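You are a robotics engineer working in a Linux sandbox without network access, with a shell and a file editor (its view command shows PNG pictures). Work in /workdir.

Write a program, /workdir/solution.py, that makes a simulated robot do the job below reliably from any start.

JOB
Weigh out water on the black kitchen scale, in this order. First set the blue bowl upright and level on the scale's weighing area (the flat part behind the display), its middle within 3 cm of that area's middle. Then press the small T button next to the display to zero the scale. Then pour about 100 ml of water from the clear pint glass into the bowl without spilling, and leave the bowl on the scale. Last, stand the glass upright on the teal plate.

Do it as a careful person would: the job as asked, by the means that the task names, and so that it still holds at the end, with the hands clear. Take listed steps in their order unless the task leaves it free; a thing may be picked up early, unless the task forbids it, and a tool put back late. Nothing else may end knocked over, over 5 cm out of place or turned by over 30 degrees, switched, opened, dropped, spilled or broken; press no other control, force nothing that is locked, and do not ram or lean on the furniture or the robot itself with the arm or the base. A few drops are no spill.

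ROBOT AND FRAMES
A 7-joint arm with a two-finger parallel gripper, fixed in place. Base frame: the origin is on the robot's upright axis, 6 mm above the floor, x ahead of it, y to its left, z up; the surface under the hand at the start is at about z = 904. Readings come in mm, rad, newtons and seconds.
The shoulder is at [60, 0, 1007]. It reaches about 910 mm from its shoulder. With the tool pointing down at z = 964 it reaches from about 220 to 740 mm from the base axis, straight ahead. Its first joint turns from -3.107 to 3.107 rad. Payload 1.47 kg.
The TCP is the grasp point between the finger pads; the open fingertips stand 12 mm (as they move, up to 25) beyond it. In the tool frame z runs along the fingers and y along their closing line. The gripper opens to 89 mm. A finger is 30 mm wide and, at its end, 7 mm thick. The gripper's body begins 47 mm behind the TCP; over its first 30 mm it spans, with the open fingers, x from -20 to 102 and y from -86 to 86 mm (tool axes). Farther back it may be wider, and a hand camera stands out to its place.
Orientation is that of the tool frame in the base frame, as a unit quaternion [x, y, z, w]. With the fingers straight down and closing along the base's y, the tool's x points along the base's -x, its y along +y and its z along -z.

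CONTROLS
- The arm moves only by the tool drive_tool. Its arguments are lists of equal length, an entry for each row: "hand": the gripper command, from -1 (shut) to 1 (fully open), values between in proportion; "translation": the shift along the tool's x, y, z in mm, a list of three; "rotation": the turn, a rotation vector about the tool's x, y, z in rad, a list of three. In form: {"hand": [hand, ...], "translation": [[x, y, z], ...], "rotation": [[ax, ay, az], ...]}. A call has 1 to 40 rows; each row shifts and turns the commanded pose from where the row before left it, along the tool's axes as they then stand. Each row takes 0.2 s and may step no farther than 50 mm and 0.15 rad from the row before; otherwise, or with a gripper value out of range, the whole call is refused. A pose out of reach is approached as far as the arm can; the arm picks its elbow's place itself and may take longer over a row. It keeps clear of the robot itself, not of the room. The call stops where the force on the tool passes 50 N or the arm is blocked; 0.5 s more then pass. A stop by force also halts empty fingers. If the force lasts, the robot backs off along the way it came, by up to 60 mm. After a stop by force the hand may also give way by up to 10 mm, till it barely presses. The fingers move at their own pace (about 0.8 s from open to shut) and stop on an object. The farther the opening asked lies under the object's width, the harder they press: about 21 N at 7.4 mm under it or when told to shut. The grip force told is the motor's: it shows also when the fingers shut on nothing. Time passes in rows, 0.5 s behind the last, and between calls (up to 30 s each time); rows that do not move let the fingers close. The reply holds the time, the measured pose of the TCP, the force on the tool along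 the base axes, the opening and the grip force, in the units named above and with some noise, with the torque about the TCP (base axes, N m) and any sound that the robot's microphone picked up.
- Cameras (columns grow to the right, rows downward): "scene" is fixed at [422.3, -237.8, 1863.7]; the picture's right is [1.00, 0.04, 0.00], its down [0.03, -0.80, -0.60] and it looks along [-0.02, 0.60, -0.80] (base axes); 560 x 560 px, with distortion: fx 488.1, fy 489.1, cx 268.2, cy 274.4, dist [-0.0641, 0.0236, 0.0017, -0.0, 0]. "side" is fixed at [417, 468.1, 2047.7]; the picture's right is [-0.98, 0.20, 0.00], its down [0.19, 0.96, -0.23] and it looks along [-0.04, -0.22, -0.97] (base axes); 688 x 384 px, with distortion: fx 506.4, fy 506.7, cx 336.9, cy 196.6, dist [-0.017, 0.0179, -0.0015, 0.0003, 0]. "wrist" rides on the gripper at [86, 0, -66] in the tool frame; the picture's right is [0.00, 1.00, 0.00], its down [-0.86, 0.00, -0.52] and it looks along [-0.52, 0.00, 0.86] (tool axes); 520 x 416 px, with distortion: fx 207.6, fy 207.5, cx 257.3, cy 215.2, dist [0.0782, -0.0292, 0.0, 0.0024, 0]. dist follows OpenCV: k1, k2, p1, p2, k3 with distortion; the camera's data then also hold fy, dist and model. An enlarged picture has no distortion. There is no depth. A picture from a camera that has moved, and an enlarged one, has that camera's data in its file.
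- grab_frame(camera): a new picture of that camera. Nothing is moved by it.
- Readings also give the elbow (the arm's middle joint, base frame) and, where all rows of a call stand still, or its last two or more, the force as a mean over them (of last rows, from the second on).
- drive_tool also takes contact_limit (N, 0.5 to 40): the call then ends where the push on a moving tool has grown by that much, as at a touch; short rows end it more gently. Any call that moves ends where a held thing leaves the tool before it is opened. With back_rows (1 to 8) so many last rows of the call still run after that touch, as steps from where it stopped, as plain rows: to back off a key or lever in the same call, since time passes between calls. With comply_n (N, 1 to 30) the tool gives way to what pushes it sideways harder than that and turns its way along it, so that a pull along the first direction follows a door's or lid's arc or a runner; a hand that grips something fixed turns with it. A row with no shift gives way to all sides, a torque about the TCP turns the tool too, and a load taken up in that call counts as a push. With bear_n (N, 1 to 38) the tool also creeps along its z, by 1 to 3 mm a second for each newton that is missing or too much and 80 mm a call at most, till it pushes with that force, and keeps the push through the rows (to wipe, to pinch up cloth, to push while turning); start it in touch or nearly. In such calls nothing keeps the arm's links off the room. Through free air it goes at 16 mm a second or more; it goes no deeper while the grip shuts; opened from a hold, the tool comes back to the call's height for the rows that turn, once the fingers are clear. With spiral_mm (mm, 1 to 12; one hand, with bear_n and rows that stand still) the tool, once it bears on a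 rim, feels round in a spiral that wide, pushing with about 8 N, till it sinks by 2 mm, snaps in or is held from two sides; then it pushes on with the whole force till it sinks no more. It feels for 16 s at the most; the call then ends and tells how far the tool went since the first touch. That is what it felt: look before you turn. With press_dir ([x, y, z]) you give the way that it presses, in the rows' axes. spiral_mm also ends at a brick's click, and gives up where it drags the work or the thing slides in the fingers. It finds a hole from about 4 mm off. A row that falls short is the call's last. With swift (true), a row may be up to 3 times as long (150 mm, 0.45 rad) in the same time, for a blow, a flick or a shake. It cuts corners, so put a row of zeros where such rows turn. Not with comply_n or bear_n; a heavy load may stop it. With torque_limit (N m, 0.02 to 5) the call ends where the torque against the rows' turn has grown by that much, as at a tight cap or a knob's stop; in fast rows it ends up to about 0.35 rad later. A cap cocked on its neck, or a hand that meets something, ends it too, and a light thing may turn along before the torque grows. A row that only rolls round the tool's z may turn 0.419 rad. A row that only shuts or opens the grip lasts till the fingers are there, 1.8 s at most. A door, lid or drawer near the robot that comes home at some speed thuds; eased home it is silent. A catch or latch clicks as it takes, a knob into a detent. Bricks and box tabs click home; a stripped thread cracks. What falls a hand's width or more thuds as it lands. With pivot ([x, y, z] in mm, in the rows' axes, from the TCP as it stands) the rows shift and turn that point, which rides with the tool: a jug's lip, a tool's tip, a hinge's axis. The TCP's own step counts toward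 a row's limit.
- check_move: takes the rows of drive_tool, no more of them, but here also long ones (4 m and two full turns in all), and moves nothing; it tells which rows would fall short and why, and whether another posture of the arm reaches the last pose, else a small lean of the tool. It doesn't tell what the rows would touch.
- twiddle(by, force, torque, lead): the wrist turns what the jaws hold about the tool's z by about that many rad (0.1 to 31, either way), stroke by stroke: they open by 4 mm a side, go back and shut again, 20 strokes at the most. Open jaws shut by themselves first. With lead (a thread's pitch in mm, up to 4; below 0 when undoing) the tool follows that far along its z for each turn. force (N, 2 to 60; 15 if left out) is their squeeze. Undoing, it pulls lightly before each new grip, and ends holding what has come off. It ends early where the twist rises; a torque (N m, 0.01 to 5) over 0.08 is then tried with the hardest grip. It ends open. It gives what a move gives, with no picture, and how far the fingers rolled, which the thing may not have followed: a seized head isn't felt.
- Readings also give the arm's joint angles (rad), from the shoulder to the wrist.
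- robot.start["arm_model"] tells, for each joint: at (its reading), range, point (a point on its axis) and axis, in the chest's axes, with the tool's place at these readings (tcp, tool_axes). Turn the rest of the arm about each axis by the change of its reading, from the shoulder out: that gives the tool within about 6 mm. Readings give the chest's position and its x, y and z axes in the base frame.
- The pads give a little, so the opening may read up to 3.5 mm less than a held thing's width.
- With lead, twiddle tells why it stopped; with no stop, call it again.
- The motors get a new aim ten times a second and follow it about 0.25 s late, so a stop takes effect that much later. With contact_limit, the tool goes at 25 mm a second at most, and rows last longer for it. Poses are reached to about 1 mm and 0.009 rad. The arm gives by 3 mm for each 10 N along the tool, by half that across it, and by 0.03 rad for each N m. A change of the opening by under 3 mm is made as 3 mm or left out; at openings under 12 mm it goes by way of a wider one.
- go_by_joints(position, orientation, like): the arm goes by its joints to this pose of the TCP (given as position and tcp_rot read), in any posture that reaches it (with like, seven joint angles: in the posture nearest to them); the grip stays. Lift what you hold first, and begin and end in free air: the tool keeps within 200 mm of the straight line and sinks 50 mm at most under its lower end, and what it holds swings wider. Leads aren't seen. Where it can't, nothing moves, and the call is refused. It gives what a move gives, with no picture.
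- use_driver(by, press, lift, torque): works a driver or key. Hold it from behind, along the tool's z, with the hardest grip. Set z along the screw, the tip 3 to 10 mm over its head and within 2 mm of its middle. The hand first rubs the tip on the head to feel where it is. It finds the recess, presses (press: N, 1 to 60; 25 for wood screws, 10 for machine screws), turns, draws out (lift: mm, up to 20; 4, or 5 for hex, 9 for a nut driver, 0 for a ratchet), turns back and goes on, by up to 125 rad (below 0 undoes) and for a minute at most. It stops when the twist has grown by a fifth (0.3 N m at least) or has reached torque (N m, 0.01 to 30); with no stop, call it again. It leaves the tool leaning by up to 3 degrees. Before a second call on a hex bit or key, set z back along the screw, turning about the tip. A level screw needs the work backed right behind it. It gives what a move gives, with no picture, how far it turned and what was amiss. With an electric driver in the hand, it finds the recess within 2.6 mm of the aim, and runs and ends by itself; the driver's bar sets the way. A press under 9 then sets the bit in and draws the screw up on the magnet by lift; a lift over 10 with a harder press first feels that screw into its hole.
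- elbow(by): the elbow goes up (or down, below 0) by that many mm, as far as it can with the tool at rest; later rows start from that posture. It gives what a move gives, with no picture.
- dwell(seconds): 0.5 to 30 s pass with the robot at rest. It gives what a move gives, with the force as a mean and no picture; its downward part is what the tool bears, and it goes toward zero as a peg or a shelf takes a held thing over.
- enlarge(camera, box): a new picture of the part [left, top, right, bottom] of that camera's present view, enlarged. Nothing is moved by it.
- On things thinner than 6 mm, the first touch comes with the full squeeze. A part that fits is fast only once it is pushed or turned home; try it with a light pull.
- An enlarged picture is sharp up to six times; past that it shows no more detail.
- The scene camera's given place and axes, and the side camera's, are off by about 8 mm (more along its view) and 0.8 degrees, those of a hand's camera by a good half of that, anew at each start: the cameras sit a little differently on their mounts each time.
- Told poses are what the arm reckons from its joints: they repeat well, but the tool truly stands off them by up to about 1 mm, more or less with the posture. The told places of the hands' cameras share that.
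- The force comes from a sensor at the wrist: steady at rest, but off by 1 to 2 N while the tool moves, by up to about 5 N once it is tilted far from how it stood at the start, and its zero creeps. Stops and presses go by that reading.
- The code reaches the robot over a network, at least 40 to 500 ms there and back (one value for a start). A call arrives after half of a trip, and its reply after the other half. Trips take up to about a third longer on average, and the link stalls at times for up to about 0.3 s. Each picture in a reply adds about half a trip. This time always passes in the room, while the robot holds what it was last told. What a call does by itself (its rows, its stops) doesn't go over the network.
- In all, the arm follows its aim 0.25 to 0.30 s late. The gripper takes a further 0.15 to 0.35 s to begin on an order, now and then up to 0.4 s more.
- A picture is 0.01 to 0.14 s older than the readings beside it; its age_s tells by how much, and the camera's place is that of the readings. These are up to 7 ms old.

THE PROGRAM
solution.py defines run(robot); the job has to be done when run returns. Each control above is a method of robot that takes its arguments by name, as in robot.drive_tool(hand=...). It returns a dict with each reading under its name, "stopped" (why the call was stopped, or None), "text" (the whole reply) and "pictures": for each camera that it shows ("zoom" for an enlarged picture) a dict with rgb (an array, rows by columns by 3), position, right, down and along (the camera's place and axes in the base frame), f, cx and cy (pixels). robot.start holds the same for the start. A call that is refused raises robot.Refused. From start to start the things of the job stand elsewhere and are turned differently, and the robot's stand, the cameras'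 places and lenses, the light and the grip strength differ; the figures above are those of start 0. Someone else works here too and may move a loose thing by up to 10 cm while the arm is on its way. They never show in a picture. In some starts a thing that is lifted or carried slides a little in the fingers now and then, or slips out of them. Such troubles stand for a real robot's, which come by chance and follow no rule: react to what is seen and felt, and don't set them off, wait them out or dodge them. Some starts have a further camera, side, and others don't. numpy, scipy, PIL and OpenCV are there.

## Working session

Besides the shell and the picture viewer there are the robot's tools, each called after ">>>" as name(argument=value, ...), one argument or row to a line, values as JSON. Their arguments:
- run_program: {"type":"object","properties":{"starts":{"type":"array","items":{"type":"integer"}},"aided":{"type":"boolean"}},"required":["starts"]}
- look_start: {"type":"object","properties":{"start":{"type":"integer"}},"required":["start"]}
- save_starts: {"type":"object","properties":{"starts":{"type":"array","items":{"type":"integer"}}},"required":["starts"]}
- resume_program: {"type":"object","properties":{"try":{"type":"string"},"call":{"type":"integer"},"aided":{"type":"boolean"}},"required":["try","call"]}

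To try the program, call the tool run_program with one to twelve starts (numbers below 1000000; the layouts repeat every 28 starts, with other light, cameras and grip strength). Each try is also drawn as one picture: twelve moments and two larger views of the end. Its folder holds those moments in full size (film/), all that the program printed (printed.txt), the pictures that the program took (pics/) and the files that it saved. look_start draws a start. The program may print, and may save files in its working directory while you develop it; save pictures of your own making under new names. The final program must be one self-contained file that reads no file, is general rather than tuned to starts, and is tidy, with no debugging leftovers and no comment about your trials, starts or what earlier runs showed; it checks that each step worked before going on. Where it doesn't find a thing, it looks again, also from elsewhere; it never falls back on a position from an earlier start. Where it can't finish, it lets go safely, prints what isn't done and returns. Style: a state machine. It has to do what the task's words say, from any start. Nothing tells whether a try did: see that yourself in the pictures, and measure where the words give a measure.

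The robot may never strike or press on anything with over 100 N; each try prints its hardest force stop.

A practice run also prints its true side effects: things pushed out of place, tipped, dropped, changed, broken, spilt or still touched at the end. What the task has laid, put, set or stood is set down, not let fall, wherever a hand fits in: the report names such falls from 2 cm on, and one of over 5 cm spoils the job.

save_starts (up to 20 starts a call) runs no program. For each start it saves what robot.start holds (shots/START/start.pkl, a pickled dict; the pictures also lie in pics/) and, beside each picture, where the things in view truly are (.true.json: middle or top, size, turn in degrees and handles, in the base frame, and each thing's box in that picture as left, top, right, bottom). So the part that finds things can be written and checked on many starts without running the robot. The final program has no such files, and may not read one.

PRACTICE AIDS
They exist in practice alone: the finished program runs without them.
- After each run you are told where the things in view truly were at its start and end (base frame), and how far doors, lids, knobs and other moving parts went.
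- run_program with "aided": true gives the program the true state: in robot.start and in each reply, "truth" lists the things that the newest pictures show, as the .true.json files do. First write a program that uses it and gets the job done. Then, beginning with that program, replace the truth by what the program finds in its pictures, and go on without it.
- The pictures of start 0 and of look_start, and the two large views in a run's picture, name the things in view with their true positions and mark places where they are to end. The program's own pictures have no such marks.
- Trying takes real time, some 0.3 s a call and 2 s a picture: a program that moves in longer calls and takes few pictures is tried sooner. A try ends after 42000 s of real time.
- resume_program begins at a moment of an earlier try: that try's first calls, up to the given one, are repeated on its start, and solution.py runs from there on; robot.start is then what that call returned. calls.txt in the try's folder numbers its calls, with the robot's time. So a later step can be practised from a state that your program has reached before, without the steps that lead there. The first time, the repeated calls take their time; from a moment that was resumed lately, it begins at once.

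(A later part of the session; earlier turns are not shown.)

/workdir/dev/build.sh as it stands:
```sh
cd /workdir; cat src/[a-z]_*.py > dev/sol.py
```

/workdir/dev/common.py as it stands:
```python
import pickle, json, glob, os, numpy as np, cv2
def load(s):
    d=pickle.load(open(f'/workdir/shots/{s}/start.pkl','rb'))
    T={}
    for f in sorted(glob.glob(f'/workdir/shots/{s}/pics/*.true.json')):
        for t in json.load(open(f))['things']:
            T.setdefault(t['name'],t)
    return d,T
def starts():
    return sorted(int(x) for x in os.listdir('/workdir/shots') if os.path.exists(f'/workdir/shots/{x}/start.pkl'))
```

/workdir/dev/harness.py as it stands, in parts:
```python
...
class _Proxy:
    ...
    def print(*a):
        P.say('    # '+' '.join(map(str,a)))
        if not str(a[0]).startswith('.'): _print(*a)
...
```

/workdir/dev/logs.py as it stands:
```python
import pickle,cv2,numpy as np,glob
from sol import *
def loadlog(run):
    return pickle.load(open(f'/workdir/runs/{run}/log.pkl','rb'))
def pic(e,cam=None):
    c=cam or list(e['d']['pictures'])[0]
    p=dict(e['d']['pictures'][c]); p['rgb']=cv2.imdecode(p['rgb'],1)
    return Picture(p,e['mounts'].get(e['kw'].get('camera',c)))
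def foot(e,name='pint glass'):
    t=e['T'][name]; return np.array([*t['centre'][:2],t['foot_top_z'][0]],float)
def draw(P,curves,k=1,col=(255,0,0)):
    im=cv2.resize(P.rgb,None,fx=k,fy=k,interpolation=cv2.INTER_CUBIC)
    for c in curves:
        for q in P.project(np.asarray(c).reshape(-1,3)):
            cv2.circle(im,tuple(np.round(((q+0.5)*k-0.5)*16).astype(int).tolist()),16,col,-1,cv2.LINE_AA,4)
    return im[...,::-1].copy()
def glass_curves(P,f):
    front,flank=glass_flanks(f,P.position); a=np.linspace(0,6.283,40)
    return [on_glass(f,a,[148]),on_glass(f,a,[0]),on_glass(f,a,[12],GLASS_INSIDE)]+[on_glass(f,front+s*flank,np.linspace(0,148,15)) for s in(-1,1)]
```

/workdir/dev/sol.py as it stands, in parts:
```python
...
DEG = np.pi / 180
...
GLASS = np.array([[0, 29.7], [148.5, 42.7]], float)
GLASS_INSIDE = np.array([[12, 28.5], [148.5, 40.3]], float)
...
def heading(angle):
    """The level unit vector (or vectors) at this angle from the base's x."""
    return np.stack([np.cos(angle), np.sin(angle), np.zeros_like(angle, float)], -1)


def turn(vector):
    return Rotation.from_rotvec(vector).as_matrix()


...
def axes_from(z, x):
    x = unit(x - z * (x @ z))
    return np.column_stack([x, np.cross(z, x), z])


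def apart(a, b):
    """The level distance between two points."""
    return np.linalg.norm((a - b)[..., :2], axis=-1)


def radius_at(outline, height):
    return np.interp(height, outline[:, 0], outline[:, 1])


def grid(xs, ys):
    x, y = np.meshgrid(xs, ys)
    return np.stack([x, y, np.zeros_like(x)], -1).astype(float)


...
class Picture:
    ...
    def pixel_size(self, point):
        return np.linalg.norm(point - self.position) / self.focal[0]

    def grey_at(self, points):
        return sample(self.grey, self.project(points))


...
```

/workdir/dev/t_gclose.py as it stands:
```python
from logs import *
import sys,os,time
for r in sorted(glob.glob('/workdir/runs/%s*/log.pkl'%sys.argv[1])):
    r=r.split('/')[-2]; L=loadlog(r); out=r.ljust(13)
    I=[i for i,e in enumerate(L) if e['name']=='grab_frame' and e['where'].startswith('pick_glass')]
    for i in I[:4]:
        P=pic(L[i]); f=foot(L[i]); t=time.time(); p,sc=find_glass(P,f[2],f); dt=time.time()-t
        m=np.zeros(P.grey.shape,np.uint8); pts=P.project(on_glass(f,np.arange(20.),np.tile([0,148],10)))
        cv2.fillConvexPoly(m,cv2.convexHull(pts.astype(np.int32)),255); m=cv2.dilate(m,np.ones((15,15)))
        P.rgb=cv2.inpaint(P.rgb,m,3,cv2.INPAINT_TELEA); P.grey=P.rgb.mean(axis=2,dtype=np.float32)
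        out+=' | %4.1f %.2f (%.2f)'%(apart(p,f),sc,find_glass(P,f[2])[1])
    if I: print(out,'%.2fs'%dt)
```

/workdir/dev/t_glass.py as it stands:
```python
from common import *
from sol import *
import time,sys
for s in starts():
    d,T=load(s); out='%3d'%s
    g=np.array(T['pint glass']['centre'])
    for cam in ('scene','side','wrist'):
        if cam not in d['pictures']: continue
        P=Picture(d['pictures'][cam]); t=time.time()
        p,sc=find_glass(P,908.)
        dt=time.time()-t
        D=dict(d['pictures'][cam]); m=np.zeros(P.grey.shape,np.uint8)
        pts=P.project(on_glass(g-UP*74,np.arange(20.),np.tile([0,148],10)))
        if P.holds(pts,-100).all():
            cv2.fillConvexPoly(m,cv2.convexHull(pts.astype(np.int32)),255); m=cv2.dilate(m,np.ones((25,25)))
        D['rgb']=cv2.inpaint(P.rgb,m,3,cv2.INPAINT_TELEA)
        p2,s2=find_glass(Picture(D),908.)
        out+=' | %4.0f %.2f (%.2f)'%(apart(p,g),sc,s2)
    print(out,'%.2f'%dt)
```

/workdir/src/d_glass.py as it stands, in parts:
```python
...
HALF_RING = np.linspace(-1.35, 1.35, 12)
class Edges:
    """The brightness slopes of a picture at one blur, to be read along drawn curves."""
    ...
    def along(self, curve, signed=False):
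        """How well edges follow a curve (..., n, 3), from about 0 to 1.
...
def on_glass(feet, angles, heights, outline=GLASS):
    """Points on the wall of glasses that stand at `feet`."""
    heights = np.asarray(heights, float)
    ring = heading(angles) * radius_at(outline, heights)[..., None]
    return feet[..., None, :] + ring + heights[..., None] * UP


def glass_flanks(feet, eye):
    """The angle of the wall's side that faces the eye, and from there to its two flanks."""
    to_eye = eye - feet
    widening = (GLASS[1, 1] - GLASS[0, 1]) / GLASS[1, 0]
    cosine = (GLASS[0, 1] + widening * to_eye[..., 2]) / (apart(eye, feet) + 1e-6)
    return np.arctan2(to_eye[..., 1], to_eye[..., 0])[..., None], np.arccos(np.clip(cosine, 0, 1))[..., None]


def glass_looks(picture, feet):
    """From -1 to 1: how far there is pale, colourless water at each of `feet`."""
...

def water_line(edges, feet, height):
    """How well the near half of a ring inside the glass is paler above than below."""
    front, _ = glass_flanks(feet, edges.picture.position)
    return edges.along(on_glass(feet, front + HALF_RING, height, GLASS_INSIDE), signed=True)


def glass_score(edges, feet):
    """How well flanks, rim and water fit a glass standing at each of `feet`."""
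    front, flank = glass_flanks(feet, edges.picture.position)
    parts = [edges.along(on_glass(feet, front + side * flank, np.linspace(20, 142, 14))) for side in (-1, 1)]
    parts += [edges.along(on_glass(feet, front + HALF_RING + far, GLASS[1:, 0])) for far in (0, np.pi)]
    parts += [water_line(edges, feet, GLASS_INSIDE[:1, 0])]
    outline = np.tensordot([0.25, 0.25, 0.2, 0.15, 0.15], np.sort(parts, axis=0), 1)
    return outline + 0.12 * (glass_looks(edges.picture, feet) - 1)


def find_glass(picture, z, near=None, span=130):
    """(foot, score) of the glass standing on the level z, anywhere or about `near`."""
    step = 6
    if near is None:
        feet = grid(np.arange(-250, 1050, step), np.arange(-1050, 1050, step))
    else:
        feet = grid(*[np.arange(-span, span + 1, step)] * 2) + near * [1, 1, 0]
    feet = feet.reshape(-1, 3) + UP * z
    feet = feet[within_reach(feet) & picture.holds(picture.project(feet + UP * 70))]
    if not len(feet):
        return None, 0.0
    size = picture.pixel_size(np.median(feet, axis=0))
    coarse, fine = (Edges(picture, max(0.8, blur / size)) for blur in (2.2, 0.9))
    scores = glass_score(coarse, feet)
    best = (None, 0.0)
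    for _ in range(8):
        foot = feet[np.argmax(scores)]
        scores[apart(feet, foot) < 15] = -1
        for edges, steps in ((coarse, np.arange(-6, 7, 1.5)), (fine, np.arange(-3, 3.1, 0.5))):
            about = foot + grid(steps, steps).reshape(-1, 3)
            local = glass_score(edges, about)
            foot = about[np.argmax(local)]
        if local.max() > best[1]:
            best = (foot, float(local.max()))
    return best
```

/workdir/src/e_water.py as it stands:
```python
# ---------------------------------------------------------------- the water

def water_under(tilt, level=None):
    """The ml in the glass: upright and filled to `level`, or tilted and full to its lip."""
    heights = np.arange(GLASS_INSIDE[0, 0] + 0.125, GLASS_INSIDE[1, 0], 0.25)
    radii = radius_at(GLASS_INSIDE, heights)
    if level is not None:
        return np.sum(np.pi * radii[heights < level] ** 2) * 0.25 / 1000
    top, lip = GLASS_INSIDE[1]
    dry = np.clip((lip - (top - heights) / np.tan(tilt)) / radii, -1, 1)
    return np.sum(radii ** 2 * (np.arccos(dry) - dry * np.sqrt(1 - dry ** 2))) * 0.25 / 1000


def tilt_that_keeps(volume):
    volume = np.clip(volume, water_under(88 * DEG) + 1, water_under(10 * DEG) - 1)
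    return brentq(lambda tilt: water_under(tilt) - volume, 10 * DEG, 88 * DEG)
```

```bash
cd /workdir; cat >> src/d_glass.py <<'E'
def glass_in_hand(picture, tool):
    """(foot, axes) of the held glass in the tool's frame, by its rim and flanks; or None."""
    upright = axes_from(np.eye(3)[0], -np.eye(3)[2])        # the glass's x faces the camera
    origin, heights = np.zeros(3), np.linspace(100, 145, 24)
    curves = [on_glass(origin, np.full(24, side * 48 * DEG), heights) for side in (-1, 1)]
    curves += [on_glass(origin, middle + np.linspace(-half, half, 24), GLASS[1:, 0], outline)
               for middle, half, outline in ((0, 0.8, GLASS), (0, 0.8, GLASS_INSIDE), (np.pi, 2.2, GLASS))]

    def placed(height, ahead, pitch, aside=0.0, roll=0.0):
        axes = turn([0, pitch * DEG, roll * DEG]) @ upright
        return np.array([0, aside, ahead]) - height * axes[:, 2], axes

    def misfit(x, edges):
        foot, axes = placed(*x)
        return -edges.along(tool[0] + (foot + np.array(curves) @ axes.T) @ tool[1].T).mean()

    coarse, fine = Edges(picture, 3.0), Edges(picture, 1.3)
    guesses = itertools.product(np.arange(64, 126, 1.5), np.arange(-9, 10, 1.5), [0], (-3, 0, 3), [0])
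    fits = []
    for x in sorted(guesses, key=lambda guess: misfit(guess, coarse))[:3]:
        for edges in (coarse, fine):
            fit = minimize(misfit, x, args=edges, method="Nelder-Mead",
                           options={"initial_simplex": x + np.eye(6, 5), "xatol": 0.05, "fatol": 0.002})
            x = fit.x
        fits.append(fit)
    best = min(fits, key=lambda fit: fit.fun)
    return best.x, best.fun


E
sh dev/build.sh; cd dev; cat > t_hand.py <<'E'
from logs import *
import time
for r in sorted(glob.glob('/workdir/runs/01*/log.pkl')):
    r=r.split('/')[-2]; L=loadlog(r); last=None
    for k,e in enumerate(L):
        if 'position' in e['d']: last=e['d']
        if e['name']=='grab_frame' and e['kw']['camera']=='wrist' and 60<last['gripper_width']<85:
            P=pic(e); tool=np.array(last['position']),Rotation.from_quat(last['tcp_rot']).as_matrix()
            t=time.time(); x,f=glass_in_hand(P,tool)
            c=tool[1].T@(np.array(e['T']['pint glass']['centre'])-tool[0])
            print(r,k,x.round(1),round(f,2),'true h %.0f ahead %.0f aside %.0f'%(74-c[0],c[2],c[1]),last['gripper_width'],'%.1fs'%(time.time()-t))
E
python3 t_hand.py
```

```text
010_start5 58 [70.8  3.5  0.4  2.   0. ] -0.54 true h 70 ahead 1 aside -2 72.8 0.3s
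010_start5 62 [70.8  4.9  1.1  2.1  0.1] -0.49 true h 70 ahead 2 aside -1 72.8 0.3s
010_start5 64 [70.9  3.5  0.6  2.9 -0.4] -0.53 true h 71 ahead 1 aside -1 72.8 0.3s
010_start5 66 [70.1  3.5  0.7  3.2 -0.4] -0.57 true h 71 ahead 1 aside -2 72.8 0.3s
010_start5 72 [70.9  5.3  1.3  3.7 -0.9] -0.43 true h 69 ahead 0 aside -1 72.8 0.3s
011_start1 58 [71.6  4.7  1.4  2.7 -1. ] -0.48 true h 70 ahead 1 aside -0 71.2 0.3s
011_start1 62 [71.7  3.7  0.7  1.6 -0.3] -0.46 true h 70 ahead 2 aside -1 71.2 0.3s
011_start1 64 [71.7  5.2  1.2 -0.3  0.5] -0.44 true h 70 ahead 2 aside -1 71.2 0.3s
011_start1 66 [71.4  4.8  1.   2.9 -0.6] -0.49 true h 70 ahead 1 aside -1 71.2 0.3s
011_start1 72 [71.6  3.6 -0.   0.5 -0.2] -0.5 true h 70 ahead 1 aside -1 71.2 0.3s
011_start11 59 [71.2  5.1  0.1  2.4 -0.2] -0.53 true h 70 ahead 1 aside 0 74.4 0.3s
011_start11 63 [90.6  1.6 -0.5  0.3  0.5] -0.54 true h 90 ahead -1 aside 1 77.2 0.3s
011_start11 65 [92.2  3.   0.1  1.4 -0.6] -0.53 true h 90 ahead -2 aside 0 77.2 0.3s
011_start11 67 [92.2  3.4  0.3  3.3 -1.4] -0.52 true h 90 ahead -1 aside 1 77.2 0.3s
011_start11 73 [90.7  2.7  0.2 -0.2  1.1] -0.5 true h 89 ahead -1 aside 0 77.2 0.3s
011_start2 58 [69.   3.4 -0.   0.1 -0.2] -0.42 true h 70 ahead 1 aside -0 71.8 0.3s
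011_start2 62 [68.9  2.8  0.3 -0.5  0.1] -0.44 true h 70 ahead 1 aside 0 71.8 0.3s
011_start2 64 [68.7  2.6 -0.  -2.9  0.4] -0.42 true h 70 ahead 1 aside -0 71.8 0.3s
011_start2 66 [68.7  3.6  0.1 -0.4  0.1] -0.44 true h 71 ahead 2 aside -1 71.8 0.3s
011_start2 72 [68.2  2.6 -0.1 -2.   0.7] -0.41 true h 69 ahead 1 aside -0 71.8 0.3s
011_start3 58 [71.9  4.1  0.7  2.  -0.6] -0.48 true h 70 ahead 2 aside -0 73.6 0.3s
011_start3 62 [71.4  4.5  0.1  2.1  0.4] -0.47 true h 69 ahead 1 aside -0 73.6 0.3s
011_start3 64 [72.2  5.6  0.5  2.6 -0.7] -0.43 true h 69 ahead 1 aside -0 73.6 0.3s
011_start3 66 [71.6  4.6  0.1  1.5 -0.6] -0.42 true h 69 ahead 2 aside 0 73.6 0.3s
011_start3 72 [71.2  3.8  0.1  0.2  0.3] -0.45 true h 70 ahead 1 aside -0 73.6 0.3s
011_start4 58 [72.2  5.3  0.6  0.5 -0.9] -0.48 true h 70 ahead 1 aside 2 74.0 0.3s
011_start4 62 [72.   5.7  1.   1.  -0.8] -0.5 true h 69 ahead 2 aside 1 74.0 0.3s
011_start4 64 [72.   4.3  0.7  1.2 -1. ] -0.47 true h 69 ahead 1 aside 2 74.0 0.3s
011_start4 66 [72.1  4.6  0.5  1.3 -0.9] -0.54 true h 68 ahead 2 aside 1 74.0 0.3s
011_start4 72 [72.4  5.   0.8  1.  -0.6] -0.45 true h 70 ahead 2 aside 3 74.0 0.3s
011_start7 58 [70.6  5.2  1.   2.1 -0.6] -0.5 true h 69 ahead 1 aside -0 74.5 0.3s
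011_start7 62 [71.3  5.7  1.2  3.3 -1.4] -0.44 true h 69 ahead 1 aside 0 74.5 0.3s
011_start7 64 [70.5  4.2  0.6  1.7 -0.5] -0.57 true h 70 ahead 1 aside 0 74.5 0.3s
011_start7 66 [70.3  4.9  0.8  3.  -0.9] -0.49 true h 69 ahead 1 aside 1 74.5 0.3s
011_start7 72 [70.5  6.7  1.4  0.5 -0.5] -0.44 true h 70 ahead 1 aside -0 74.5 0.3s
011_start9 58 [67.3  6.5 -0.3 -0.6 -0.1] -0.52 true h 70 ahead 2 aside -0 73.9 0.3s
011_start9 62 [67.3  6.4 -0.2 -1.1  0.3] -0.55 true h 70 ahead 1 aside 1 73.9 0.3s
011_start9 64 [68.   2.8 -1.1  3.   0.1] -0.46 true h 69 ahead 1 aside 0 73.6 0.3s
011_start9 66 [67.   3.9  0.   0.7  0. ] -0.56 true h 69 ahead 1 aside 0 73.6 0.3s
011_start9 72 [68.   9.2  0.1 -1.7  0.8] -0.51 true h 70 ahead 1 aside -0 73.6 0.3s
```

```bash
cd /workdir; python3 - <<'E'
p='src/d_glass.py'; s=open(p).read()
s=s[:s.index('def glass_in_hand')]+'''def height_of_grip(picture, tool):
    """How far over its foot the glass is held, by its rim and flanks; None if it hangs askew."""
    upright = axes_from(np.eye(3)[0], -np.eye(3)[2])        # in the tool's frame; x faces the camera
    origin, heights = np.zeros(3), np.linspace(100, 145, 24)
    curves = [on_glass(origin, np.full(24, side * 48 * DEG), heights) for side in (-1, 1)]
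    curves += [on_glass(origin, middle + np.linspace(-half, half, 24), GLASS[1:, 0], outline)
               for middle, half, outline in ((0, 0.8, GLASS), (0, 0.8, GLASS_INSIDE), (np.pi, 2.2, GLASS))]
    curves = np.array(curves) @ upright.T
    feet = np.array(list(itertools.product(-np.arange(60, 126, 1.5), (-3, 0, 3), np.arange(-7.5, 14, 1.5))))
    for blur in (3.0, 1.3):
        points = tool[0] + (feet[:, None, None] + curves) @ tool[1].T
        scores = Edges(picture, blur).along(points).mean(axis=1)
        foot = feet[np.argmax(scores)]
        feet = foot + list(itertools.product(np.arange(-2, 2.1, 0.4), repeat=3))
    return -foot[0] if scores.max() > 0.25 else None


'''
s=s.replace('''def water_line(edges, feet, height):
    """How well the near half of a ring inside the glass is paler above than below."""
    front, _ = glass_flanks(feet, edges.picture.position)
    return edges.along(on_glass(feet, front + HALF_RING, height, GLASS_INSIDE), signed=True)


''','')
s=s.replace("water_line(edges, feet, GLASS_INSIDE[:1, 0])","edges.along(on_glass(feet, front + HALF_RING, GLASS_INSIDE[:1, 0], GLASS_INSIDE), signed=True)")
s=s.replace('''    step = 6
    if near is None:
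        feet = grid(np.arange(-250, 1050, step), np.arange(-1050, 1050, step))
    else:
        feet = grid(*[np.arange(-span, span + 1, step)] * 2) + near * [1, 1, 0]
''','''    if near is None:
        feet = grid(np.arange(-250, 1050, 6), np.arange(-1050, 1050, 6))
    else:
        feet = grid(*[np.arange(-span, span + 1, 3)] * 2) + near * [1, 1, 0]
''').replace("span=130","span=120")
open(p,'w').write(s)

open('src/e_water.py','w').write('''# ---------------------------------------------------------------- the water

SLICE = 0.1
SLICE_HEIGHTS = np.arange(GLASS_INSIDE[0, 0] + SLICE / 2, GLASS_INSIDE[1, 0], SLICE)
SLICE_RADII = radius_at(GLASS_INSIDE, SLICE_HEIGHTS)
RIM_UNDERSIDE = 147.0


def water_in_glass(picture, foot):
    """The ml in a glass that is seen from its side, or None if no water line shows."""
    front, _ = glass_flanks(foot, picture.position)
    heights, angles = np.arange(0, 160, 0.1), np.linspace(-1.1, 1.1, 120)
    wall = picture.grey_at(on_glass(foot, front + angles, heights[:, None], GLASS_INSIDE))
    rise = 5 * ndimage.gaussian_filter1d(np.log(wall + 20), 5, axis=0, order=1)

    def lowest_edge(slopes, low, high):
        strength = np.median(slopes, axis=1) * ((heights > low) & (heights < high))
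        clear = (strength > 0.03) & (strength == ndimage.maximum_filter1d(strength, 15))
        return heights[clear][0] if clear.any() else None

    floor = GLASS_INSIDE[0, 0]
    bottom, line = lowest_edge(rise, floor - 4, floor + 4), lowest_edge(-rise * (np.abs(angles) < 1.2), 20, 135)
    rim = lowest_edge(rise[:, np.abs(angles) > 0.6], RIM_UNDERSIDE - 4, RIM_UNDERSIDE + 5) or RIM_UNDERSIDE
    if bottom is None or line is None:
        return None
    height = np.interp(line, [bottom, rim], [floor, RIM_UNDERSIDE])
    return np.sum(np.pi * SLICE_RADII[SLICE_HEIGHTS < height] ** 2) * SLICE / 1000


def water_kept(tilt):
    """The ml that the glass holds at this tilt when it is full to its lip."""
    top, lip = GLASS_INSIDE[1]
    dry = np.clip((lip - (top - SLICE_HEIGHTS) / np.tan(tilt)) / SLICE_RADII, -1, 1)
    return np.sum(SLICE_RADII ** 2 * (np.arccos(dry) - dry * np.sqrt(1 - dry ** 2))) * SLICE / 1000


def tilt_that_keeps(volume):
    low, high = 10 * DEG, 88 * DEG
    volume = np.clip(volume, water_kept(high) + 1, water_kept(low) - 1)
    return brentq(lambda tilt: water_kept(tilt) - volume, low, high)


'''.replace("-rise * (np.abs(angles) < 1.2)","-rise"))
E
sh dev/build.sh; cd dev; python3 - <<'E'
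from logs import *
import time
for r in sorted(glob.glob('/workdir/runs/01*/log.pkl')):
    r=r.split('/')[-2]; L=loadlog(r); last=None; out=[]
    for k,e in enumerate(L):
        if 'position' in e['d']: last=e['d']
        if e['name']=='enlarge' and e['where'].startswith('pick_glass'):
            P=pic(e); f0=foot(e); f,sc=find_glass(P,f0[2],f0,9); out.append('V %.1f'%water_in_glass(P,f))
            P=pic(L[k+3]); f,sc=find_glass(P,f0[2],f,0); out.append('near %.2f %.1f'%(sc,apart(f,f0)))
            out.append('off %.2f'%max(find_glass(P,f0[2],f0+d*heading(a),0)[1] for a in np.arange(0,6.2,0.52) for d in (25,50,90)))
        if e['name']=='grab_frame' and e['kw']['camera']=='wrist' and 60<last['gripper_width']<85:
            P=pic(e); tool=np.array(last['position']),Rotation.from_quat(last['tcp_rot']).as_matrix()
            t=time.time(); h=height_of_grip(P,tool); out.append(h and round(float(h),1))
    print(r,out,'%.2f'%(time.time()-t))
E
```

```text
010_start5 ['V 213.3', 'near 0.49 3.8', 'off 0.23', 70.9, 71.2, 71.2, 70.9, 71.2] 0.08
010_start6 [] 0.08
011_start1 ['V 214.7', 'near 0.40 0.7', 'off 0.36', 71.2, 71.6, 71.5, 70.8, 71.6] 0.08
011_start10 [] 0.09
011_start11 ['V 215.1', 'near 0.51 2.5', 'off 0.27', 71.2, 92.0, 92.9, 91.1, 92.3] 0.08
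011_start2 ['V 216.2', 'near 0.36 5.0', 'off 0.29', 68.6, 69.0, 68.6, 125.7, 67.9] 0.09
011_start3 ['V 211.8', 'near 0.39 3.8', 'off 0.30', 71.6, 71.2, 71.2, 71.5, 71.2] 0.09
011_start4 ['V 211.4', 'near 0.45 1.8', 'off 0.24', 72.7, 72.4, 71.2, 72.4, 73.1] 0.08
011_start7 ['V 214.7', 'near 0.55 2.1', 'off 0.29', 70.9, 70.4, 70.8, 70.5, 71.2] 0.08
011_start9 ['V 214.4', 'near 0.39 2.2', 'off 0.23', 67.1, 67.1, 68.6, 67.1, 68.3] 0.08
```

```bash
cd /workdir/dev; python3 - <<'E'
from logs import *
def parts(edges,feet):
    front, flank = glass_flanks(feet, edges.picture.position)
    p = [edges.along(on_glass(feet, front + side * flank, np.linspace(20, 142, 14))) for side in (-1, 1)]
    p += [edges.along(on_glass(feet, front + HALF_RING + far, GLASS[1:, 0])) for far in (0, np.pi)]
    p += [edges.along(on_glass(feet, front + HALF_RING, GLASS_INSIDE[:1, 0], GLASS_INSIDE), signed=True)]
    p += [edges.along(on_glass(feet, front + side * flank, np.linspace(14, 60, 8)[::side],GLASS_INSIDE),signed=True) for side in (-1, 1)]
    p += [edges.along(on_glass(feet, front + side * flank, np.linspace(90, 142, 8)[::side])) for side in (-1, 1)]
    return np.array(p)
np.set_printoptions(linewidth=200,suppress=True)
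for r in sorted(glob.glob('/workdir/runs/01*/log.pkl')):
    r=r.split('/')[-2]; L=loadlog(r)
    for k,e in enumerate(L):
        if e['name']=='enlarge' and e['where'].startswith('pick_glass'):
            f0=foot(e); P=pic(L[k+3]); E=Edges(P,1.6/P.pixel_size(f0))
            F=f0+grid(*[np.arange(-90,91,1.5)]*2).reshape(-1,3); p=parts(E,F); d=apart(F,f0)
            s=(2*p[4]+p[5:].sum(0))/6
            i=np.argmax(np.where(d<7,s,-1)); j=np.argmax(np.where(d>15,s,-1))
            print(r,'%.2f %.1f'%(s[i],d[i]),p[:,i].round(1),'| off %.2f %.0f'%(s[j],d[j]))
E
```

```text
010_start5 0.73 4.7 [0.7 0.4 0.4 0.6 0.7 0.7 0.8 0.8 0.6] | off 0.31 18
011_start1 0.64 2.1 [0.5 0.4 0.1 0.3 0.7 0.6 0.6 0.6 0.5] | off 0.37 101
011_start11 0.76 1.5 [0.6 0.5 0.4 0.6 0.8 0.8 0.7 0.8 0.7] | off 0.36 16
011_start2 0.64 1.5 [0.4 0.6 0.  0.4 0.7 0.8 0.7 0.4 0.7] | off 0.32 17
011_start3 0.70 0.0 [0.7 0.5 0.4 0.3 0.7 0.8 0.6 0.8 0.6] | off 0.41 46
011_start4 0.64 2.1 [0.7 0.4 0.4 0.5 0.7 0.8 0.6 0.7 0.3] | off 0.37 17
011_start7 0.78 2.1 [0.8 0.6 0.4 0.5 0.8 0.8 0.7 0.9 0.8] | off 0.38 39
011_start9 0.69 2.1 [0.5 0.6 0.  0.3 0.8 0.8 0.7 0.6 0.5] | off 0.34 104
```

```bash
cd /workdir; python3 - <<'E'
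p='src/d_glass.py'; s=open(p).read()
i=s.index('def glass_score'); j=s.index('def find_glass')
s=s[:i]+'''def glass_score(edges, feet):
    """How well the water's body, the flanks over it and the rim fit a glass at each of `feet`."""
    front, flank = glass_flanks(feet, edges.picture.position)
    score = 0.2 * edges.along(on_glass(feet, front + HALF_RING, GLASS_INSIDE[:1, 0], GLASS_INSIDE), signed=True)
    for side, half in ((-1, 0), (1, np.pi)):
        wet, dry = np.linspace(14, 55, 7)[::side], np.linspace(85, 142, 7)
        score += 0.14 * edges.along(on_glass(feet, front + side * flank, wet, GLASS_INSIDE), signed=True)
        score += 0.14 * edges.along(on_glass(feet, front + side * flank, dry))
        score += 0.12 * edges.along(on_glass(feet, front + half + HALF_RING, GLASS[1:, 0]))
    return score + 0.12 * (glass_looks(edges.picture, feet) - 1)


'''+s[j:]
s=s.replace("for blur in (2.2, 0.9))","for blur in (2.2, 1.3))")
s=s.replace('def height_of_grip(picture, tool):','def height_of_grip(picture, tool, about):').replace("-np.arange(60, 126, 1.5)","np.arange(-15, 16, 1.5) - about")
open(p,'w').write(s)
E
sh dev/build.sh; cd dev; python3 t_gclose.py 01; python3 t_glass.py | awk '{printf "%s:%s/%s%s,%s/%s%s  ", $1,$3,$4,$5,$11,$12,$13} END{print ""}'
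```

```text
010_start5    |  1.1 0.63 (0.16) |  3.5 0.68 (0.31) |  3.5 0.71 (0.29) |  3.5 0.63 (0.23) 0.18s
011_start1    |  3.6 0.41 (0.28) |  1.6 0.54 (0.28) |  1.1 0.58 (0.30) |  1.0 0.53 (0.29) 0.16s
011_start11   |  2.1 0.61 (0.25) |  2.1 0.58 (0.31) |  1.5 0.65 (0.36) |  2.1 0.65 (0.34) 0.16s
011_start2    |  1.8 0.55 (0.41) |  3.0 0.51 (0.24) |  0.7 0.57 (0.33) |  1.6 0.47 (0.32) 0.16s
011_start3    |  2.1 0.61 (0.22) |  2.1 0.56 (0.26) |  0.7 0.57 (0.23) |  1.1 0.56 (0.27) 0.16s
011_start4    |  6.7 0.46 (0.20) |  2.2 0.46 (0.31) |  3.2 0.61 (0.30) |  2.1 0.59 (0.27) 0.16s
011_start7    |  1.8 0.69 (0.22) |  1.6 0.64 (0.30) |  0.5 0.66 (0.39) |  1.8 0.67 (0.32) 0.15s
011_start9    |  0.0 0.63 (0.15) |  1.1 0.56 (0.20) |  2.5 0.52 (0.24) |  2.0 0.55 (0.24) 0.16s
0:11/0.54(0.42),9/0.57(0.25)  1:811/0.38(0.38),9/0.48(0.32)  2:13/0.57(0.35),6/0.55(0.31)  3:20/0.52(0.35),6/0.51(0.43)  4:15/0.53(0.32),13/0.63(0.32)  5:29/0.61(0.37),1073/0.38(0.38)  6:16/0.57(0.21),8/0.61(0.35)  7:13/0.52(0.33),3/0.61(0.29)  8:18/0.64(0.26),3/0.55(0.24)  9:3/0.44(0.37),23/0.41(0.27)  10:16/0.60(0.27),15/0.63(0.27)  11:11/0.54(0.25),5/0.57(0.23)  13:9/0.61(0.32),771/0.43(0.43)  14:654/0.34(0.34),6/0.49(0.22)  15:23/0.58(0.33),4/0.43(0.27)  16:493/0.37(0.37),5/0.42(0.24)  17:7/0.61(0.37),3/0.61(0.26)  18:10/0.69(0.30),13/0.55(0.25)  19:37/0.56(0.35),199/0.32(0.32)  20:14/0.53(0.33),9/0.59(0.27)  21:11/0.64(0.29),9/0.47(0.22)  22:17/0.49(0.34),3/0.48(0.28)  23:8/0.60(0.32),6/0.49(0.29)  24:19/0.50(0.32),12/0.53(0.31)  25:20/0.63(0.34),5/0.39(0.37)  26:649/0.36(0.36),996/0.40(0.40)  27:18/0.63(0.36),4/0.47(0.35)  28:16/0.55(0.24),1/0.57(0.24)  29:29/0.49(0.24),4/0.57(0.23)  30:13/0.53(0.19),520/0.28(0.28)  31:10/0.50(0.29),8/0.54(0.31)  32:4/0.61(0.35),387/0.40(0.40)  33:960/0.33(0.33),525/0.34(0.34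)  34:6/0.58(0.31),2/0.59(0.34)  35:18/0.47(0.30),6/0.44(0.36)  36:14/0.45(0.31),8/0.47(0.31)  37:20/0.53(0.37),8/0.54(0.37)  38:13/0.50(0.28),1072/0.28(0.28)  39:14/0.56(0.33),3/0.56(0.27)  
```

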